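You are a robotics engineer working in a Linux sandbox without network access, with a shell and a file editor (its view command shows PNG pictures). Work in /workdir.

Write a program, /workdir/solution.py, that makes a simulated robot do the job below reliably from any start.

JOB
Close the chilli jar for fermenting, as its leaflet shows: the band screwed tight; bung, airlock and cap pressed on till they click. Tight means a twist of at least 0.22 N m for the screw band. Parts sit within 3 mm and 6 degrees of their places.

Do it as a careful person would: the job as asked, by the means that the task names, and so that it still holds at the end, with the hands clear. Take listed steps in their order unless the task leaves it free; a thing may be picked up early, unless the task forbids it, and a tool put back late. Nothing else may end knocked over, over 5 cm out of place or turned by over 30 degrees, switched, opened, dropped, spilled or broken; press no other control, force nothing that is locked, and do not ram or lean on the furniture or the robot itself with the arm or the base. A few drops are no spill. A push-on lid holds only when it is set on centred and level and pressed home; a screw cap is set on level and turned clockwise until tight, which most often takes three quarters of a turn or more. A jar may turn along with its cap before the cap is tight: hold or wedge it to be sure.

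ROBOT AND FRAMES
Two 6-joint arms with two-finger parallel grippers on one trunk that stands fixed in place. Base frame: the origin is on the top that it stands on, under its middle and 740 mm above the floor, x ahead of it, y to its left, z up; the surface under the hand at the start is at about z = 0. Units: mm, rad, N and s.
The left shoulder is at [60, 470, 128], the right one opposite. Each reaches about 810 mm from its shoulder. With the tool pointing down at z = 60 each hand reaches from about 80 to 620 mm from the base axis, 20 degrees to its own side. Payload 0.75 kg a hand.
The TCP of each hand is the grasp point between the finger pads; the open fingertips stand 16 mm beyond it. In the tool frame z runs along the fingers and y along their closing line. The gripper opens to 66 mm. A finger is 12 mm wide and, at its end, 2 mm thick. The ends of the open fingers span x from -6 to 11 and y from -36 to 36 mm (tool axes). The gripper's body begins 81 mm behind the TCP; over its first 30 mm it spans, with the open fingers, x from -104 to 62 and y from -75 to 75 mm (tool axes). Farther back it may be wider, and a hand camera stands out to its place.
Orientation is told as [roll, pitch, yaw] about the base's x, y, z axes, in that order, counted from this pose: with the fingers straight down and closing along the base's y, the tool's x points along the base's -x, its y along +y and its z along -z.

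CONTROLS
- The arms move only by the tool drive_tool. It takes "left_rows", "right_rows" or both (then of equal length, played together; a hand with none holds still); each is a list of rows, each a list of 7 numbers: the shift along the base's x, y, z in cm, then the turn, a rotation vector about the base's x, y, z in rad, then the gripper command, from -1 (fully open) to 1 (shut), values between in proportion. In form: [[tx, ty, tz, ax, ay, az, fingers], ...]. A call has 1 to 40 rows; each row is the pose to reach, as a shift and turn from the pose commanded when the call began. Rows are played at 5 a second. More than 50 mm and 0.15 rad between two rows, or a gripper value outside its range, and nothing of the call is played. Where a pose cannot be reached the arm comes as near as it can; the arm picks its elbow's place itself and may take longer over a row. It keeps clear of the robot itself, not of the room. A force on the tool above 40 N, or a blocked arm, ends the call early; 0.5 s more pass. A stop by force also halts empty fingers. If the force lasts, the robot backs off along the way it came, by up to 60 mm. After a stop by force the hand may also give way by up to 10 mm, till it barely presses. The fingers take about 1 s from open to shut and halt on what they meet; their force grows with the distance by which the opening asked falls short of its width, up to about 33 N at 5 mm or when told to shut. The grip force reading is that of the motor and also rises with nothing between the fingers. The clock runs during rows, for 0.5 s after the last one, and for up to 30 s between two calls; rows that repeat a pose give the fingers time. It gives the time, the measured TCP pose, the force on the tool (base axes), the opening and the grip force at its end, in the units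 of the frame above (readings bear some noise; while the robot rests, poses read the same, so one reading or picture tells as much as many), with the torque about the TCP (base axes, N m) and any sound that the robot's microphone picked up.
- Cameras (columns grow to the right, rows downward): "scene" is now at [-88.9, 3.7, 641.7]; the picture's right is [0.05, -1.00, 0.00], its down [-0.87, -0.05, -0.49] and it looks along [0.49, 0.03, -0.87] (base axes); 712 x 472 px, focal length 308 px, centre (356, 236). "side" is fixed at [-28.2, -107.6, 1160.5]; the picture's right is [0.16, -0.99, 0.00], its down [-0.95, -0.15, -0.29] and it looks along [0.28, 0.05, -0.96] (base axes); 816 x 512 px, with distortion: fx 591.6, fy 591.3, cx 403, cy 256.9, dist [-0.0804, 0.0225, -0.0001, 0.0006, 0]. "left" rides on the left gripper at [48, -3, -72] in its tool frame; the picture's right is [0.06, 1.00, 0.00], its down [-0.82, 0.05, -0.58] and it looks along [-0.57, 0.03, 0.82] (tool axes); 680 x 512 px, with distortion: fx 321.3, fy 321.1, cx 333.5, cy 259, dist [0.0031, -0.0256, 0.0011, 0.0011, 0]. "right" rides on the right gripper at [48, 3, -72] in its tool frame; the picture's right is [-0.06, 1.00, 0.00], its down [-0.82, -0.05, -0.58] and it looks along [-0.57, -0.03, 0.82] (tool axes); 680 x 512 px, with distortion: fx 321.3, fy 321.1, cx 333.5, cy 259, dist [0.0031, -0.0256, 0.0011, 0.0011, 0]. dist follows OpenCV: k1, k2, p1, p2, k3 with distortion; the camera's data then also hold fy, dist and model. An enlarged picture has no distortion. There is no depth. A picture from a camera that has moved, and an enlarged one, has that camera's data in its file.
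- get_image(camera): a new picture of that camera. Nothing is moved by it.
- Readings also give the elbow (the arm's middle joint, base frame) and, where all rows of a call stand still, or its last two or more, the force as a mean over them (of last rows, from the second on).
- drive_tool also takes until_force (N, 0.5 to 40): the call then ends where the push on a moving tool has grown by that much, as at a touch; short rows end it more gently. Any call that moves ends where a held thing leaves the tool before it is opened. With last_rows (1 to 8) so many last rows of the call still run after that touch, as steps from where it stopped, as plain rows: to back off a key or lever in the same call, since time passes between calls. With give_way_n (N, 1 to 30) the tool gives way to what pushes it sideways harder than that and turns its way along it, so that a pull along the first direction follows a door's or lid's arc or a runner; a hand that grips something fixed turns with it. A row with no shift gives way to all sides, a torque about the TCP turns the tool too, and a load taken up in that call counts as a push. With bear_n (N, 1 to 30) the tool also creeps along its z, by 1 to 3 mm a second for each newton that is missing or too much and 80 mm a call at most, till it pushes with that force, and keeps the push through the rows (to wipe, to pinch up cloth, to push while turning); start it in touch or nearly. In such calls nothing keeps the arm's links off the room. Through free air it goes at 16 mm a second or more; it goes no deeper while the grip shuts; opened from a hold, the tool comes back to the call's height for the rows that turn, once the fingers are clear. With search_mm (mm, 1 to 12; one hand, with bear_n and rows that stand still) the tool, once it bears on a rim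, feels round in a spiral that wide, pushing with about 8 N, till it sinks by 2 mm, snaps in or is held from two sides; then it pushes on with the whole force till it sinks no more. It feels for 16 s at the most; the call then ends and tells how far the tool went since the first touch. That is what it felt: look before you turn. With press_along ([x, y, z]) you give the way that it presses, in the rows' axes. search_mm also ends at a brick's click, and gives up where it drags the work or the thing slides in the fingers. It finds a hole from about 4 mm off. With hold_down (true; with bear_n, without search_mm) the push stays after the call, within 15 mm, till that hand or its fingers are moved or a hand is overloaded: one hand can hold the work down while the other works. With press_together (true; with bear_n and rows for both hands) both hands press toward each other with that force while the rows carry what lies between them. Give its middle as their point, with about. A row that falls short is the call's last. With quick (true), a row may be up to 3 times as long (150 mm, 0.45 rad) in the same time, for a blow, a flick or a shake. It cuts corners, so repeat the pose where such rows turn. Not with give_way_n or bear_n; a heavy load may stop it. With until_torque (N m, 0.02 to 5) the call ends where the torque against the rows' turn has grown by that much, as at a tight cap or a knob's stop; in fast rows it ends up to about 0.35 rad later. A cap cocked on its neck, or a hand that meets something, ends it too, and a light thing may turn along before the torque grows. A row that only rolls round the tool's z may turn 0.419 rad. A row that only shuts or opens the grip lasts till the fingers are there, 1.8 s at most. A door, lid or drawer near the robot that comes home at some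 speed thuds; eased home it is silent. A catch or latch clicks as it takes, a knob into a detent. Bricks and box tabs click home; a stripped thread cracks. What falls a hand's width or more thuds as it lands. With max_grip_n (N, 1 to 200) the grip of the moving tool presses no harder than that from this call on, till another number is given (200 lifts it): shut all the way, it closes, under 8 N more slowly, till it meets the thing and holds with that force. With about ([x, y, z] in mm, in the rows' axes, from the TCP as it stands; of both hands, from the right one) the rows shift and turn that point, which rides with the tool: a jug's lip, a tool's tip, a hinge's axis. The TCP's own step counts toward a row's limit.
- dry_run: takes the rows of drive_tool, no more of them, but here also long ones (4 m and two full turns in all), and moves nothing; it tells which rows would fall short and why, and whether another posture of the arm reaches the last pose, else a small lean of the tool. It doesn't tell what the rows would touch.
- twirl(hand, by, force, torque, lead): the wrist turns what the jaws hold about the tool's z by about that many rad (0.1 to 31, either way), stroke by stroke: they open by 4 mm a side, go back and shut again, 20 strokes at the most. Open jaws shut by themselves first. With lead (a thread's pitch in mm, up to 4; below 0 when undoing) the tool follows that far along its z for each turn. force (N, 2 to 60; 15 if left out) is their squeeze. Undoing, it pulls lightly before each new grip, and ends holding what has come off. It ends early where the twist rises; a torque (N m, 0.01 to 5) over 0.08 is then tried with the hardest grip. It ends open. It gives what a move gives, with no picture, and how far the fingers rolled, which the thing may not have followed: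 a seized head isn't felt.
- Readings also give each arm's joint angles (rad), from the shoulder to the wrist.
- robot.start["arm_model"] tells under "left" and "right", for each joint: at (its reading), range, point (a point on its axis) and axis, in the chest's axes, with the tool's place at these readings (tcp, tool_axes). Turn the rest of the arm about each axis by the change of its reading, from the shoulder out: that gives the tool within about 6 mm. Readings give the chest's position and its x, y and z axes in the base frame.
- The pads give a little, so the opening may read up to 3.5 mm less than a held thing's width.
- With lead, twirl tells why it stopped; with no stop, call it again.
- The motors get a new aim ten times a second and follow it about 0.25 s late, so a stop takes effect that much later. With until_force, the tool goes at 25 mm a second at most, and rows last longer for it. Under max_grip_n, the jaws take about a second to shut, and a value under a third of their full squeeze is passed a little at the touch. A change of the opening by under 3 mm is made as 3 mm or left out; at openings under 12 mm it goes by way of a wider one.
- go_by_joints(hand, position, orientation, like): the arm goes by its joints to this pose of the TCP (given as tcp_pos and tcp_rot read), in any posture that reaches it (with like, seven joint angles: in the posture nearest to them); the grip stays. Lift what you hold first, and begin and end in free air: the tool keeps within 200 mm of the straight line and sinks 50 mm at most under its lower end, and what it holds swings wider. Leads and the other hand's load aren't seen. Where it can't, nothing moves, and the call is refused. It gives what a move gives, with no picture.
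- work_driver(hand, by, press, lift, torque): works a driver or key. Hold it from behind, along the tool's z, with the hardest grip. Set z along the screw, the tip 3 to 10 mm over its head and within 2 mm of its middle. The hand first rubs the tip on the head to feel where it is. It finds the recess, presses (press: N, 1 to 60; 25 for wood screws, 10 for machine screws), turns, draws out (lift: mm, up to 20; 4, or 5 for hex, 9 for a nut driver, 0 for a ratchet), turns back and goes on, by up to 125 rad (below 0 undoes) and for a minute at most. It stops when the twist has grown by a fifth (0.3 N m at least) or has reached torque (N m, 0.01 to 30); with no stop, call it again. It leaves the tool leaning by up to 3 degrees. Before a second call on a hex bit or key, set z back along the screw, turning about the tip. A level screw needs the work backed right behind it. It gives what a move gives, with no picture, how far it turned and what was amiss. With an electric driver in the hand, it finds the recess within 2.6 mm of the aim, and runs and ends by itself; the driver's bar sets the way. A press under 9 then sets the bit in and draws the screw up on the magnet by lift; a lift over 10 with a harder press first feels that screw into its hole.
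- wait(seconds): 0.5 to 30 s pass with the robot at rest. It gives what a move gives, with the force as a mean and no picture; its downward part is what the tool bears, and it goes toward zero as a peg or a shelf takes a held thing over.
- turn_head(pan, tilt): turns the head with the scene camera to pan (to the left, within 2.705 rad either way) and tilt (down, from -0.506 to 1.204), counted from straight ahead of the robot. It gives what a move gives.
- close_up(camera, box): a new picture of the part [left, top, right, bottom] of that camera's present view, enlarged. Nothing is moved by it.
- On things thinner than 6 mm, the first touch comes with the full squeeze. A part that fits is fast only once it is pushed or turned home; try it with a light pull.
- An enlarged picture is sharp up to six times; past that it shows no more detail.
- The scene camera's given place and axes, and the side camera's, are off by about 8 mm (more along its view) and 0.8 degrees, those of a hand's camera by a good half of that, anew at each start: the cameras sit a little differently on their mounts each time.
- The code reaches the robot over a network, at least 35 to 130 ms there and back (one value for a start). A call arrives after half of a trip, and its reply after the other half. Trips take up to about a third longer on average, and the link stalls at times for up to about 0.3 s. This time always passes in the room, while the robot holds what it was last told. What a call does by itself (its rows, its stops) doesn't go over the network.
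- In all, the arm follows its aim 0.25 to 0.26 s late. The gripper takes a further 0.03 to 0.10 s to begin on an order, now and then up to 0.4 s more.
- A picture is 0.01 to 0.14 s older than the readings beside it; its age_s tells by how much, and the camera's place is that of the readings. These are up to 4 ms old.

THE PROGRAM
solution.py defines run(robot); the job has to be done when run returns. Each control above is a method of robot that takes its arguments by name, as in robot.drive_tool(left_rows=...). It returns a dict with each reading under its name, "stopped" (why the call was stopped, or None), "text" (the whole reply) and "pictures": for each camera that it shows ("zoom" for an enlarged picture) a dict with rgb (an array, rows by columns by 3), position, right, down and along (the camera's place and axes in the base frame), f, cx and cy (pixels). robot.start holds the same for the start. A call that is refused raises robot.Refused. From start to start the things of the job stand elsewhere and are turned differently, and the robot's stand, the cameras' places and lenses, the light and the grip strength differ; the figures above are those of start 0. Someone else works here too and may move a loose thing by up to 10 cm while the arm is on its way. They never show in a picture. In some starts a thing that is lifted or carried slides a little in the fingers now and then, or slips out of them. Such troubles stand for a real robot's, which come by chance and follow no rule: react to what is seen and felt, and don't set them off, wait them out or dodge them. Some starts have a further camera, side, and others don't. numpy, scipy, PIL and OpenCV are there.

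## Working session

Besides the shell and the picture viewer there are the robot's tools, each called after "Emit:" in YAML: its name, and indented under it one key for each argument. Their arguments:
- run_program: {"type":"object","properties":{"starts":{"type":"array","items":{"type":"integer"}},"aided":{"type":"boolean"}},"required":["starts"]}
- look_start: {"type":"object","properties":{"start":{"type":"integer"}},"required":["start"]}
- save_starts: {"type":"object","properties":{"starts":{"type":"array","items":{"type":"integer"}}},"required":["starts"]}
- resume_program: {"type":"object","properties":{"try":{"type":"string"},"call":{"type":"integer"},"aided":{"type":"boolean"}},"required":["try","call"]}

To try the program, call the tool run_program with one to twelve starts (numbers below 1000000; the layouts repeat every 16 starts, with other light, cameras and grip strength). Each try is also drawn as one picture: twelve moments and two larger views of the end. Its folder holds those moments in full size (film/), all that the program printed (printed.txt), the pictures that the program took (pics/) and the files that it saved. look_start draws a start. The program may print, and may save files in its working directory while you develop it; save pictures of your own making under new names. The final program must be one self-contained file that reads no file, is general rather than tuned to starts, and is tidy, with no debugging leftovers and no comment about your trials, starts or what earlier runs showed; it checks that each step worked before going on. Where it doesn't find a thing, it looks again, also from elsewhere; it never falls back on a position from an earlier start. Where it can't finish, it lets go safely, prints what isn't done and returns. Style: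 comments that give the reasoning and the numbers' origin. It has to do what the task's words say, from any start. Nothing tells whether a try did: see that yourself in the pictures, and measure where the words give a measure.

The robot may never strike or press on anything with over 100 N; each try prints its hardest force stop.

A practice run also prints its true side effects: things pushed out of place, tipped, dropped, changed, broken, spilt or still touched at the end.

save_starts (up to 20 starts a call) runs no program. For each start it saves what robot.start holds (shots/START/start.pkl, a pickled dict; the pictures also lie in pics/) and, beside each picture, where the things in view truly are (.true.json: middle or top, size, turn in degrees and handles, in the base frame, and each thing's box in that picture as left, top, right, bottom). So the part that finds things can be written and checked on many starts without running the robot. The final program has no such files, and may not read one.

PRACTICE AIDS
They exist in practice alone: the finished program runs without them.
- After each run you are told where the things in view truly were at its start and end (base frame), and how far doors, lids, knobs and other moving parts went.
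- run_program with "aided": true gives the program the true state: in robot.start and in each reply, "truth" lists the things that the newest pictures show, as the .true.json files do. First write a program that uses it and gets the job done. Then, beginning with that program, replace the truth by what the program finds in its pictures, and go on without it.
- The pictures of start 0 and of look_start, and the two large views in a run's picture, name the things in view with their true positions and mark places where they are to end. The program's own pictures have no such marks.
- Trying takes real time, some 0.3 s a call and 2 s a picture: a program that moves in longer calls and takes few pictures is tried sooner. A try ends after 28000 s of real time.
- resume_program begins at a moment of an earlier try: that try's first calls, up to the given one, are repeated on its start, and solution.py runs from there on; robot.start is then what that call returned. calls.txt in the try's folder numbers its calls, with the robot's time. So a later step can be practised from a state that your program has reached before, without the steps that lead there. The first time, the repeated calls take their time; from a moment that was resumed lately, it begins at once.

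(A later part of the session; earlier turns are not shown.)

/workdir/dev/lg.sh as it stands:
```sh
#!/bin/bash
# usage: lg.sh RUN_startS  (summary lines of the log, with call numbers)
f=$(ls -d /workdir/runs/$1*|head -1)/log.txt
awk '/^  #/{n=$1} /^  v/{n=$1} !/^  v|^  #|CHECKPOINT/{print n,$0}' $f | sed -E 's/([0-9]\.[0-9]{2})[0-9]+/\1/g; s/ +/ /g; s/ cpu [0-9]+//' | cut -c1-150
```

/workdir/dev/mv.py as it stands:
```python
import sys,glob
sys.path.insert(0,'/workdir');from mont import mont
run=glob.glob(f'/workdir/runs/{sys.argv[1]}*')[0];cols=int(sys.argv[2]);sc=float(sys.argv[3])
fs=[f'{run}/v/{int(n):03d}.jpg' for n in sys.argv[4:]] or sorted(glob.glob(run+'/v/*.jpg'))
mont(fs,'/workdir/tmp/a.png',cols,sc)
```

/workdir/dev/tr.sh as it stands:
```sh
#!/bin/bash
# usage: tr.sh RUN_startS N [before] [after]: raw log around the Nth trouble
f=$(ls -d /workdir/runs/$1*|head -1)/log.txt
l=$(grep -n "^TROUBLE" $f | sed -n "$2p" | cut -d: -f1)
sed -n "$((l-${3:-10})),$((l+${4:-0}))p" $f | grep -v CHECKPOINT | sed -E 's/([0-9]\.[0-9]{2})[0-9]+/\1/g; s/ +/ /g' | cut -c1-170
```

Emit:
run_program:
  starts: [56,58,61,62,63,69]

```text
start 56: the program ran to its end; ended at 1003 s after 594 calls; force stops 1, the hardest at 40 N; side effects: none; picture: runs/033_start56/film.png
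truly, at the start (base frame, mm): chilli jar middle [121.0, -122.0, 53.0], turned 23.0 degrees; stoneware weight middle [175.0, 152.0, 11.0], turned 164.0 degrees; rubber seal middle [178.0, 231.0, 18.0], turned 89.0 degrees; lid insert middle [93.0, 104.0, 9.0], turned -159.0 degrees; airlock float middle [289.0, -26.0, 18.0], turned 122.0 degrees; screw band middle [341.0, 257.0, 10.0], turned 54.0 degrees; rubber bung middle [285.0, 24.0, 9.0], turned -23.0 degrees; airlock middle [336.0, 142.0, 16.0], turned -113.0 degrees; airlock cap middle [246.0, 114.0, 7.0], turned 151.0 degrees; airlock holder middle [370.0, -15.0, 13.0], turned -90.0 degrees; oak stave middle [377.0, -349.0, 49.0], turned 180.0 degrees; seal rest middle [178.0, 231.0, 8.0], turned 89.0 degrees; oak stave middle [423.0, -349.0, 49.0], turned 180.0 degrees; oak stave middle [377.0, -387.0, 49.0], turned 180.0 degrees; wing nut middle [260.0, -355.0, 11.0], turned -180.0 degrees; coffee tower leaflet middle [586.0, -200.0, 133.0], turned 90.0 degrees
truly, at the end (base frame, mm): chilli jar middle [118.0, -123.0, 53.0], turned 17.0 degrees; stoneware weight middle [117.0, -123.0, 91.0], turned -152.0 degrees; rubber seal middle [118.0, -123.0, 106.0], turned 128.0 degrees; lid insert middle [118.0, -122.0, 112.0], turned 164.0 degrees; airlock float middle [118.0, -123.0, 156.0], turned -163.0 degrees; screw band middle [118.0, -123.0, 105.0], turned 2.0 degrees; rubber bung middle [118.0, -122.0, 122.0], turned -37.0 degrees; airlock middle [118.0, -122.0, 148.0], turned 45.0 degrees; airlock cap middle [118.0, -122.0, 179.0], turned 151.0 degrees; oak stave middle [377.0, -425.0, 49.0], turned 180.0 degrees; oak stave middle [377.0, -387.0, 49.0], turned 180.0 degrees; oak stave middle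 [423.0, -425.0, 49.0], turned 180.0 degrees; oak stave middle [377.0, -349.0, 49.0], turned 180.0 degrees; oak stave middle [423.0, -387.0, 49.0], turned 180.0 degrees; top hoop middle [255.0, -470.0, 7.0], turned 90.0 degrees; oak stave middle [423.0, -349.0, 49.0], turned 180.0 degrees
{'the seal is not where it was': 1, 'the right arm was stopped: stopped in row 6 (right hand): the force on the tool passed its limit at 40 N (the readings are from after the stop); the commanded pose is now the measured one': 1}

start 58: the program ran to its end; ended at 633 s after 304 calls; force stops 0; side effects: none; picture: runs/033_start58/film.png
truly, at the start (base frame, mm): chilli jar middle [350.0, 147.0, 53.0], turned 70.0 degrees; stoneware weight middle [265.0, 463.0, 11.0], turned 72.0 degrees; rubber seal middle [209.0, 383.0, 18.0], turned 87.0 degrees; lid insert middle [376.0, 298.0, 9.0], turned -54.0 degrees; airlock float middle [185.0, -26.0, 18.0], turned 42.0 degrees; screw band middle [468.0, 321.0, 10.0], turned -156.0 degrees; rubber bung middle [443.0, 58.0, 9.0], turned 140.0 degrees; airlock middle [267.0, 187.0, 16.0], turned -169.0 degrees; airlock cap middle [246.0, 26.0, 7.0], turned 0.0 degrees; airlock holder middle [370.0, -15.0, 13.0], turned -90.0 degrees; seal rest middle [209.0, 383.0, 8.0], turned 87.0 degrees; fermenting jar leaflet middle [646.0, 301.0, 133.0], turned -88.0 degrees; coffee tower leaflet middle [586.0, -200.0, 133.0], turned 90.0 degrees; oak stave middle [377.0, -349.0, 49.0], turned 180.0 degrees; oak stave middle [423.0, -349.0, 49.0], turned 180.0 degrees; wing nut middle [260.0, -355.0, 11.0], turned -180.0 degrees
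truly, at the end (base frame, mm): chilli jar middle [350.0, 147.0, 53.0], turned 70.0 degrees; stoneware weight middle [265.0, 463.0, 11.0], turned 72.0 degrees; rubber seal middle [209.0, 383.0, 18.0], turned 87.0 degrees; lid insert middle [376.0, 298.0, 9.0], turned -54.0 degrees; airlock float middle [185.0, -26.0, 18.0], turned 42.0 degrees; screw band middle [468.0, 321.0, 10.0], turned -156.0 degrees; rubber bung middle [443.0, 58.0, 9.0], turned 140.0 degrees; airlock middle [267.0, 187.0, 16.0], turned -169.0 degrees; airlock cap middle [246.0, 26.0, 7.0], turned 0.0 degrees; oak stave middle [377.0, -425.0, 49.0], turned 180.0 degrees; oak stave middle [377.0, -387.0, 49.0], turned 180.0 degrees; oak stave middle [423.0, -425.0, 49.0], turned 180.0 degrees; oak stave middle [377.0, -349.0, 49.0], turned 180.0 degrees; oak stave middle [423.0, -387.0, 49.0], turned 180.0 degrees; top hoop middle [255.0, -470.0, 7.0], turned 90.0 degrees; oak stave middle [423.0, -349.0, 49.0], turned 180.0 degrees
Not done: weight, seal, insert, band, bung, airlock, float, cap (neither hand can bring the weight nearer to its seat).
{'neither hand can bring the weight nearer to its seat': 10, 'the weight is nowhere to be seen': 2}

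start 61: the program ran to its end; ended at 780 s after 482 calls; force stops 0; side effects: none; picture: runs/033_start61/film.png
truly, at the start (base frame, mm): chilli jar middle [71.0, 123.0, 53.0], turned -108.0 degrees; stoneware weight middle [358.0, 136.0, 11.0], turned 137.0 degrees; rubber seal middle [261.0, 343.0, 18.0], turned 106.0 degrees; lid insert middle [341.0, 240.0, 9.0], turned -24.0 degrees; airlock float middle [228.0, -112.0, 18.0], turned -99.0 degrees; screw band middle [140.0, 230.0, 10.0], turned -100.0 degrees; rubber bung middle [250.0, 209.0, 9.0], turned 41.0 degrees; airlock middle [196.0, 110.0, 16.0], turned 111.0 degrees; airlock cap middle [275.0, 11.0, 7.0], turned -51.0 degrees; oak stave middle [377.0, -425.0, 49.0], turned 180.0 degrees; oak stave middle [377.0, -387.0, 49.0], turned 180.0 degrees; oak stave middle [423.0, -425.0, 49.0], turned 180.0 degrees; oak stave middle [377.0, -349.0, 49.0], turned 180.0 degrees; oak stave middle [423.0, -387.0, 49.0], turned 180.0 degrees; top hoop middle [255.0, -470.0, 7.0], turned 90.0 degrees; oak stave middle [423.0, -349.0, 49.0], turned 180.0 degrees
truly, at the end (base frame, mm): chilli jar middle [61.0, 192.0, 53.0], turned -129.0 degrees; stoneware weight middle [61.0, 191.0, 91.0], turned 64.0 degrees; rubber seal middle [61.0, 192.0, 106.0], turned 31.0 degrees; lid insert middle [61.0, 192.0, 112.0], turned -128.0 degrees; airlock float middle [61.0, 191.0, 156.0], turned -114.0 degrees; screw band middle [61.0, 192.0, 105.0], turned 94.0 degrees; rubber bung middle [61.0, 192.0, 122.0], turned -22.0 degrees; airlock middle [61.0, 192.0, 148.0], turned -42.0 degrees; airlock cap middle [61.0, 192.0, 179.0], turned -34.0 degrees; oak stave middle [377.0, -425.0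, 49.0], turned 180.0 degrees; oak stave middle [377.0, -387.0, 49.0], turned 180.0 degrees; oak stave middle [423.0, -425.0, 49.0], turned 180.0 degrees; oak stave middle [377.0, -349.0, 49.0], turned 180.0 degrees; oak stave middle [423.0, -387.0, 49.0], turned 180.0 degrees; top hoop middle [255.0, -470.0, 7.0], turned 90.0 degrees; oak stave middle [423.0, -349.0, 49.0], turned 180.0 degrees
{'the jar is not where it was': 1}

start 62: the program ran to its end; ended at 758 s after 492 calls; force stops 0; side effects: none; picture: runs/033_start62/film.png
truly, at the start (base frame, mm): chilli jar middle [177.0, 111.0, 53.0], turned 52.0 degrees; stoneware weight middle [249.0, 228.0, 11.0], turned 142.0 degrees; rubber seal middle [339.0, 400.0, 18.0], turned 80.0 degrees; lid insert middle [280.0, 62.0, 9.0], turned -156.0 degrees; airlock float middle [122.0, 25.0, 18.0], turned 111.0 degrees; screw band middle [336.0, 212.0, 10.0], turned 120.0 degrees; rubber bung middle [374.0, 241.0, 9.0], turned -87.0 degrees; airlock middle [452.0, 278.0, 16.0], turned 131.0 degrees; airlock cap middle [182.0, -176.0, 7.0], turned -148.0 degrees; oak stave middle [377.0, -425.0, 49.0], turned 180.0 degrees; oak stave middle [377.0, -387.0, 49.0], turned 180.0 degrees; oak stave middle [423.0, -425.0, 49.0], turned 180.0 degrees; oak stave middle [377.0, -349.0, 49.0], turned 180.0 degrees; oak stave middle [423.0, -387.0, 49.0], turned 180.0 degrees; top hoop middle [255.0, -470.0, 7.0], turned 90.0 degrees; oak stave middle [423.0, -349.0, 49.0], turned 180.0 degrees
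truly, at the end (base frame, mm): chilli jar middle [176.0, 114.0, 53.0], turned 36.0 degrees; stoneware weight middle [176.0, 114.0, 91.0], turned 82.0 degrees; rubber seal middle [176.0, 113.0, 106.0], turned 26.0 degrees; lid insert middle [176.0, 113.0, 112.0], turned 164.0 degrees; airlock float middle [176.0, 113.0, 156.0], turned -86.0 degrees; screw band middle [176.0, 114.0, 105.0], turned -15.0 degrees; rubber bung middle [176.0, 113.0, 122.0], turned 174.0 degrees; airlock middle [176.0, 113.0, 148.0], turned 24.0 degrees; airlock cap middle [176.0, 113.0, 179.0], turned 167.0 degrees; oak stave middle [377.0, -425.0, 49.0], turned 180.0 degrees; oak stave middle [377.0, -387.0, 49.0], turned 180.0 degrees; oak stave middle [423.0, -425.0, 49.0], turned 180.0 degrees; oak stave middle [377.0, -349.0, 49.0], turned 180.0 degrees; oak stave middle [423.0, -387.0, 49.0], turned 180.0 degrees; top hoop middle [255.0, -470.0, 7.0], turned 90.0 degrees; seal rest middle [339.0, 400.0, 8.0], turned 81.0 degrees
{'the float is not where it was': 1}

start 63: the program ran to its end; ended at 954 s after 561 calls; force stops 0; side effects: none; picture: runs/033_start63/film.png
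truly, at the start (base frame, mm): chilli jar middle [216.0, 168.0, 53.0], turned 100.0 degrees; stoneware weight middle [243.0, -101.0, 11.0], turned 16.0 degrees; rubber seal middle [123.0, 306.0, 18.0], turned 99.0 degrees; lid insert middle [391.0, 140.0, 9.0], turned 98.0 degrees; airlock float middle [142.0, 149.0, 18.0], turned 111.0 degrees; screw band middle [332.0, 398.0, 10.0], turned -26.0 degrees; rubber bung middle [345.0, -148.0, 22.0], turned -9.0 degrees; airlock middle [457.0, -52.0, 16.0], turned -65.0 degrees; airlock cap middle [339.0, -163.0, 7.0], turned -47.0 degrees; airlock holder middle [370.0, -15.0, 13.0], turned -90.0 degrees; seal rest middle [123.0, 306.0, 8.0], turned 99.0 degrees; oak stave middle [377.0, -349.0, 49.0], turned 180.0 degrees; coffee tower leaflet middle [586.0, -200.0, 133.0], turned 90.0 degrees; fermenting jar leaflet middle [620.0, 327.0, 133.0], turned -79.0 degrees; oak stave middle [423.0, -349.0, 49.0], turned 180.0 degrees; wing nut middle [260.0, -355.0, 11.0], turned -180.0 degrees
truly, at the end (base frame, mm): chilli jar middle [219.0, 170.0, 53.0], turned 76.0 degrees; stoneware weight middle [218.0, 170.0, 91.0], turned -37.0 degrees; rubber seal middle [219.0, 170.0, 106.0], turned 75.0 degrees; lid insert middle [219.0, 170.0, 112.0], turned 89.0 degrees; airlock float middle [219.0, 169.0, 156.0], turned -32.0 degrees; screw band middle [219.0, 170.0, 105.0], turned -119.0 degrees; rubber bung middle [219.0, 170.0, 122.0], turned -90.0 degrees; airlock middle [219.0, 170.0, 148.0], turned 39.0 degrees; airlock cap middle [219.0, 170.0, 179.0], turned -136.0 degrees; oak stave middle [377.0, -425.0, 49.0], turned 180.0 degrees; oak stave middle [377.0, -387.0, 49.0], turned 180.0 degrees; oak stave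 middle [423.0, -425.0, 49.0], turned 180.0 degrees; oak stave middle [377.0, -349.0, 49.0], turned 180.0 degrees; oak stave middle [423.0, -387.0, 49.0], turned 180.0 degrees; top hoop middle [255.0, -470.0, 7.0], turned 90.0 degrees; oak stave middle [423.0, -349.0, 49.0], turned 180.0 degrees
{'the cap is not where it was': 1}

start 69: the program ran to its end; ended at 1067 s after 668 calls; force stops 0; side effects: none; picture: runs/033_start69/film.png
truly, at the start (base frame, mm): chilli jar middle [35.0, 105.0, 53.0], turned -85.0 degrees; stoneware weight middle [353.0, 254.0, 11.0], turned -81.0 degrees; rubber seal middle [122.0, 291.0, 18.0], turned 92.0 degrees; lid insert middle [293.0, 39.0, 9.0], turned -108.0 degrees; airlock float middle [205.0, 23.0, 18.0], turned -81.0 degrees; screw band middle [427.0, 379.0, 10.0], turned 59.0 degrees; rubber bung middle [196.0, -124.0, 9.0], turned -57.0 degrees; airlock middle [433.0, 212.0, 16.0], turned -173.0 degrees; airlock cap middle [217.0, 88.0, 7.0], turned 91.0 degrees; oak stave middle [377.0, -425.0, 49.0], turned 180.0 degrees; oak stave middle [377.0, -387.0, 49.0], turned 180.0 degrees; oak stave middle [423.0, -425.0, 49.0], turned 180.0 degrees; oak stave middle [377.0, -349.0, 49.0], turned 180.0 degrees; oak stave middle [423.0, -387.0, 49.0], turned 180.0 degrees; top hoop middle [255.0, -470.0, 7.0], turned 90.0 degrees; oak stave middle [423.0, -349.0, 49.0], turned 180.0 degrees
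truly, at the end (base frame, mm): chilli jar middle [34.0, 102.0, 53.0], turned -97.0 degrees; stoneware weight middle [34.0, 103.0, 91.0], turned -2.0 degrees; rubber seal middle [34.0, 102.0, 106.0], turned 109.0 degrees; lid insert middle [34.0, 102.0, 112.0], turned -59.0 degrees; airlock float middle [34.0, 101.0, 156.0], turned 55.0 degrees; screw band middle [34.0, 102.0, 105.0], turned 23.0 degrees; rubber bung middle [34.0, 102.0, 122.0], turned -103.0 degrees; airlock middle [34.0, 102.0, 148.0], turned 15.0 degrees; airlock cap middle [34.0, 102.0, 179.0], turned -147.0 degrees; oak stave middle [377.0, -425.0, 49.0], turned 180.0 degrees; oak stave middle [377.0, -387.0, 49.0], turned 180.0 degrees; oak stave middle [423.0, -425.0, 49.0], turned 180.0 degrees; oak stave middle [377.0, -349.0, 49.0], turned 180.0 degrees; oak stave middle [423.0, -387.0, 49.0], turned 180.0 degrees; top hoop middle [255.0, -470.0, 7.0], turned 90.0 degrees; oak stave middle [423.0, -349.0, 49.0], turned 180.0 degrees
{}
```

```bash
cd /workdir; dev/lg.sh 033_start58 | head -48; dev/tr.sh 033_start56 2 14 8
```

```text
v59 jar (array([350.1, 147.3, 0.1]), array([0., 0., 1.])) 0.0 True None False
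v59 weight (array([259.1, 462.2, 22. ]), array([ 0., 0., -1.])) 0.0 True None False
v59 seal (array([207.6, 382.2, 16. ]), array([0., 0., 1.])) 16.0 True None False
v59 insert (array([374.7, 297.8, 0.1]), array([0., 0., 1.])) 0.0 True None False
v59 band (array([467.9, 321.7, 0. ]), array([0., 0., 1.])) 0.0 True None False
v59 bung (array([443., 59., -0.]), array([0., 0., 1.])) 0.0 True None False
v59 airlock (array([233.2, 180.6, 16. ]), array([0.98, 0.19, 0. ])) 0.0 True None False
v59 float (array([186.6, -25.5, -0.1]), array([0., 0., 1.])) 0.0 True None False
v59 cap (array([246.4, 26.2, -0.1]), array([0., 0., 1.])) 0.0 True None False
v59 STEP weight t 109.6
v59 TROUBLE neither hand can bring the weight nearer to its seat
#60 STEP weight t 113.2
#60 FIND weight [259.1 462.2 0. ]
v67 FOUND weight [260. 462. 22.] [ 0. 0. -1.] 0.0
v67 TROUBLE neither hand can bring the weight nearer to its seat
#68 STEP weight t 128.8
#68 FIND weight [259.54 462.41 0. ]
v74 FOUND weight [259. 462. 22.] [ 0. 0. -1.] 0.0
v74 TROUBLE neither hand can bring the weight nearer to its seat
#75 STEP weight t 142.3
#75 FIND weight [259.44 462.22 0. ]
v81 FOUND weight [259. 462. 22.] [ 0. 0. -1.] 0.0
v81 TROUBLE neither hand can bring the weight nearer to its seat
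#82 STEP weight t 155.6
#82 FIND weight [259.49 462.38 0. ]
v88 FOUND weight [260. 463. 22.] [ 0. 0. -1.] 0.0
v88 TROUBLE neither hand can bring the weight nearer to its seat
#89 STEP weight t 168.9
#89 FIND weight [259.57 462.52 0. ]
v95 FOUND weight [197. 382. 39.] [-0.74 0.04 -0.67] 19.98
v95 TROUBLE neither hand can bring the weight nearer to its seat
#96 STEP weight t 182.6
#96 FIND weight [196.76 382.32 0. ]
v151 TROUBLE the weight is nowhere to be seen
v151 STEP weight t 298.4
v151 FIND weight [241.09 174.31 0. ]
v175 FOUND weight [402. 17. 19.] [-0.75 0.02 -0.67] 0.0
v175 TROUBLE neither hand can bring the weight nearer to its seat
v175 STEP weight t 347.8
v175 FIND weight [401.76 16.77 0. ]
v230 TROUBLE the weight is nowhere to be seen
v230 STEP weight t 473.6
v230 FIND weight [-46.32 381.57 0. ]
v251 FOUND weight [-27. -76. 19.] [ 0.74 -0.08 -0.67] 0.0
v251 TROUBLE neither hand can bring the weight nearer to its seat
v251 STEP weight t 514.3
v251 FIND weight [-26.51 -75.52 0. ]
v272 FOUND weight [-31. 144. 19.] [-0.1 0.74 -0.67] 0.0
 #336 t599 r n6 [-2.8 -5.38 -7.55] p [122.7, -123.3, 131.7] F [-1.0, -3.6, 17.8] T [0.06, -0.48, -0.06] w 50.0 0.0
 #337 t601 r n6 [ -4.93 -4.07 -11.97] p [122.5, -123.2, 131.4] F [2.3, 2.7, 39.7] T [-0.57, -0.76, 0.09] w 50.4 0.8
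twist 0.25 0.09 2.24 0.23
 #338 t603 r n6 [ 0.58 -0.05 0.23] p [122.2, -123.2, 131.3] F [1.3, -2.1, 35.3] T [-0.35, -0.56, 0.09] w 50.4 1.0
twist 0.5 0.09 2.16 0.34
 #339 t605 r n6 [ 0.16 -0.05 -0.07] p [122.0, -123.3, 131.2] F [1.3, -2.6, 35.5] T [-0.29, -0.37, 0.13] w 50.4 1.4
twist 0.75 0.13 2.08 0.55
 #340 t607 r n6 [ 0.27 -0.05 -0.29] p [121.8, -123.2, 131.1] F [1.2, -1.6, 34.6] T [-0.18, -0.14, 0.1] w 50.4 1.0
twist 1.0 0.1 1.98 0.69
 #341 t608 r n6 [ 0.02 -0.03 -0.26] p [121.7, -123.0, 130.9] F [1.1, 0.6, 37.1] T [0.03, -0.17, 0.1] w 50.4 1.2
twist 1.25 0.1 1.79 0.75
 #342 t610 r n6 [ 0.13 -0.08 -0.23] p [121.7, -122.8, 130.7] F [1.8, 0.4, 37.9] T [0.25, -0.29, 0.12] w 50.4 0.8
twist 1.5 0.12 1.59 0.76
 #343 t613 r n6 [-0.07 -0.2 -0.11] p [121.6, -122.2, 130.6] F [-0.4, -2.5, 1.6] T [0.12, -0.03, 0.04] w 49.8 0.0 stops so far: 1, the hardest at 40 N stopped in row 6 (ri
TROUBLE the right arm was stopped: stopped in row 6 (right hand): the force on the tool passed its limit at 40 N (the readings are from after the stop); the commanded pos
 #344 t614 r n4 [ 2.72 1.74 50.25] p [122.3, -120.0, 173.7] F [-1.0, 0.8, -4.5] T [0.12, 0.03, 0.01] w 50.0 0.1 stops so far: 1, the hardest at 40 N stops so far=1, the h
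STEP band t 614.0 cpu 75
 #345 t618 r n18 [ 0.3 -3.76 -15.81] p [125.2, -122.6, 167.8] F [-0.2, 1.9, 3.4] T [-0.1, 0.09, -0.16] w 50.0 0.0 stops so far: 1, the hardest at 40 N stops so far=1, the
 #346 t620 r n6 [-1.81 0.23 -0.85] p [124.7, -122.9, 166.6] F [1.0, -1.5, 1.2] T [0.05, 0.06, -0.08] w 50.0 0.0 stops so far: 1, the hardest at 40 N stops so far=1, the h
 #347 t621 r n2 [0. 0. 0.] p [124.4, -123.2, 166.3] F [-0.6, -1.6, 0.1] T [0.06, -0.12, -0.09] w 65.9 0.1 stops so far: 1, the hardest at 40 N stops so far=1, the hardest
 v348 jar sup 0.47 sh 0.99 at [ 119.1 -122.2 -1.5] ax [-0.3 -0.2 57.3] d [ 0.4 0.1 -1.4]
 v348 jar like 0.68
```

```bash
cd /workdir && for r in runs/030_start{48,49,50,51} runs/033_start{56,61,62,63,69}; do echo -n "${r: -2} "; grep -B1 "^twist" $r/log.txt | grep -oE "F \[[^]]*\]" | tr -d '[],F' | awk '{printf "%.0f ",$3} END{print ""}'; echo -n "   "; grep "^twist" $r/log.txt | awk '{printf "%.2f ",$3} END{print ""}'; done; grep -E "v(6[0-7]|5[0-9]) weight" runs/033_start58/log.txt | cut -c1-120 | tail -32
```

```text
48 30 25 24 26 31 35 34 31 30 35 30 30 27 25 26 30 28 
   0.13 0.16 0.19 0.17 0.15 0.14 0.09 0.16 0.17 0.12 0.17 0.20 0.19 0.18 0.23 0.51 0.40 
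49 35 31 31 30 30 30 32 27 29 35 32 28 30 32 33 29 32 31 
   0.15 0.12 0.11 0.15 0.13 0.15 0.11 0.13 0.14 0.12 0.10 0.10 0.11 0.13 0.20 0.26 0.40 0.48 
50 34 32 26 29 30 29 32 30 30 30 32 32 29 31 30 31 28 
   0.09 0.13 0.16 0.09 0.15 0.11 0.16 0.11 0.12 0.13 0.13 0.13 0.15 0.10 0.23 0.43 0.51 
51 32 28 28 28 31 34 35 34 30 31 29 30 29 32 30 28 36 
   0.15 0.14 0.15 0.18 0.16 0.18 0.15 0.18 0.17 0.20 0.16 0.13 0.12 0.15 0.16 0.31 0.47 
56 40 35 36 35 37 38 35 27 29 32 31 32 36 29 28 29 
   0.09 0.09 0.13 0.10 0.10 0.12 0.12 0.07 0.10 0.12 0.05 0.13 0.09 0.22 0.34 0.33 
61 31 31 30 28 29 34 32 28 26 24 29 30 30 30 28 30 30 
   0.08 0.03 0.11 0.08 0.09 0.09 0.09 0.09 0.05 0.07 0.02 0.09 0.03 0.07 0.07 0.33 0.36 
62 33 27 33 27 28 29 30 36 32 33 36 36 30 28 29 34 31 30 31 
   0.17 0.20 0.16 0.18 0.22 0.22 0.24 0.29 0.22 0.21 0.29 0.23 0.20 0.17 0.24 0.20 0.32 0.40 0.46 
63 29 32 33 35 29 31 29 33 31 28 28 30 31 29 29 30 31 
   0.19 0.17 0.15 0.17 0.16 0.11 0.10 0.16 0.19 0.13 0.12 0.17 0.17 0.11 0.17 0.47 0.50 
69 33 30 27 32 27 26 32 26 29 34 26 30 32 28 30 33 28 30 35 28 26 36 26 31 38 34 37 31 24 28 36 33 29 31 31 34 
   0.15 0.14 0.16 0.17 0.14 0.16 0.14 0.13 0.13 0.15 0.19 0.18 0.19 0.12 0.21 0.16 0.15 0.16 0.11 0.14 0.17 0.14 0.17 0.13 0.14 0.13 0.13 0.15 0.20 0.15 0.14 0.15 0.14 0.12 0.55 0.51 
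  v67 weight sup 0.29 sh 1.00 at [258.7 457.4  12. ] ax [ 27.6  32.9 -38. ] d [ 1.6 -0.7 -7.4]
  v67 weight like 0.50
  v67 weight sup 0.33 sh 1.00 at [257.1 460.1  18. ] ax [ 39.3  17.  -38.1] d [ 1.  -1.1 -2. ]
  v67 weight like 0.57
  v67 weight sup 0.24 sh 1.00 at [262.5 458.8   7.4] ax [ 11.8  41.  -38.2] d [  4.4   1.6 -11.6]
  v67 weight like 0.38
  v67 weight sup 0.27 sh 1.00 at [258.2 464.9  18.8] ax [ 30.4 -30.2 -38.1] d [ 2.3  0.1 -2.2]
  v67 weight like 0.49
  v67 weight sup 0.25 sh 1.00 at [259.1 465.9  16.7] ax [ 24.6 -34.9 -38.2] d [ 2.2 -0.1 -4.1]
  v67 weight like 0.47
  v67 weight sup 0.32 sh 1.00 at [257.1 464.7  18.2] ax [ 39.5 -16.5 -38.1] d [ 0.3  1.5 -3.6]
  v67 weight like 0.55
  v67 weight sup 0.25 sh 1.00 at [260.2 468.7  11. ] ax [ 19.6 -38.3 -37.9] d [ 2.4  1.8 -9.5]
  v67 weight like 0.46
  v67 weight sup 0.37 sh 1.00 at [258.7 462.8  10.8] ax [ 42.4  -5.3 -38.1] d [ 1.1  1.  -3.2]
  v67 weight like 0.63
  v67 weight sup 0.34 sh 1.00 at [257.1 460.1  17.9] ax [ 39.3  16.9 -38.1] d [-0.7  0.3  4. ]
  v67 weight like 0.56
  v67 weight sup 0.38 sh 1.00 at [258.8 461.8  10.6] ax [ 41.7   8.4 -38.4] d [ 1.3  0.7 -3.3]
  v67 weight like 0.63
  v67 weight sup 0.38 sh 1.00 at [258.8 463.1  10.7] ax [ 41.9  -7.6 -38.4] d [ 1.3 -0.1 -3.1]
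  v67 weight like 0.64
  v67 weight sup 0.66 sh 1.00 at [263.4 462.5  10.1] ax [  0.1   0.  -57.3] d [ 2.4 -0.5 -6.6]
  v67 weight like 0.79
  v67 weight sup 0.38 sh 1.00 at [258.8 463.1  10.7] ax [ 41.9  -7.5 -38.4] d [ 1.5 -0.9 -4.4]
  v67 weight like 0.64
  v67 weight sup 0.38 sh 1.00 at [259.7 462.4   8.6] ax [ 42.6   0.4 -38.3] d [ 2.5 -0.4 -6.6]
  v67 weight like 0.61
  v67 weight sup 0.32 sh 1.00 at [256.4 463.8  16.7] ax [ 38.4 -18.  -38.5] d [-1.  -1.3  1.8]
  v67 weight like 0.58
  v67 weight sup 0.66 sh 1.00 at [263.4 462.5  10.2] ax [  0.    0.  -57.3] d [  6.6  -0.3 -16.8]
  v67 weight like 0.79
```

```bash
cd /workdir && ls runs/033_start58/v | grep jpg | head -30 | tr '\n' ' '; python3 dev/mv.py 033_start58 3 0.8 61 67 74
```

```text
006.jpg 007.jpg 008.jpg 009.jpg 010.jpg 011.jpg 015.jpg 018.jpg 020.jpg 023.jpg 025.jpg 031.jpg 034.jpg 036.jpg 039.jpg 041.jpg 048.jpg 052.jpg 056.jpg 059.jpg 063.jpg 067.jpg 070.jpg 074.jpg 077.jpg 081.jpg 084.jpg 088.jpg 091.jpg 095.jpg Traceback (most recent call last):
  File "/workdir/dev/mv.py", line 5, in <module>
    mont(fs,'/workdir/tmp/a.png',cols,sc)
    ~~~~^^^^^^^^^^^^^^^^^^^^^^^^^^^^^^^^^
  File "/workdir/mont.py", line 4, in mont
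    ims=[Image.open(f).convert('RGB') if isinstance(f,str) else f for f in files]
         ~~~~~~~~~~^^^
    fp = builtins.open(filename, "rb")
FileNotFoundError: [Errno 2] No such file or directory: '/workdir/runs/033_start58/v/061.jpg'
```

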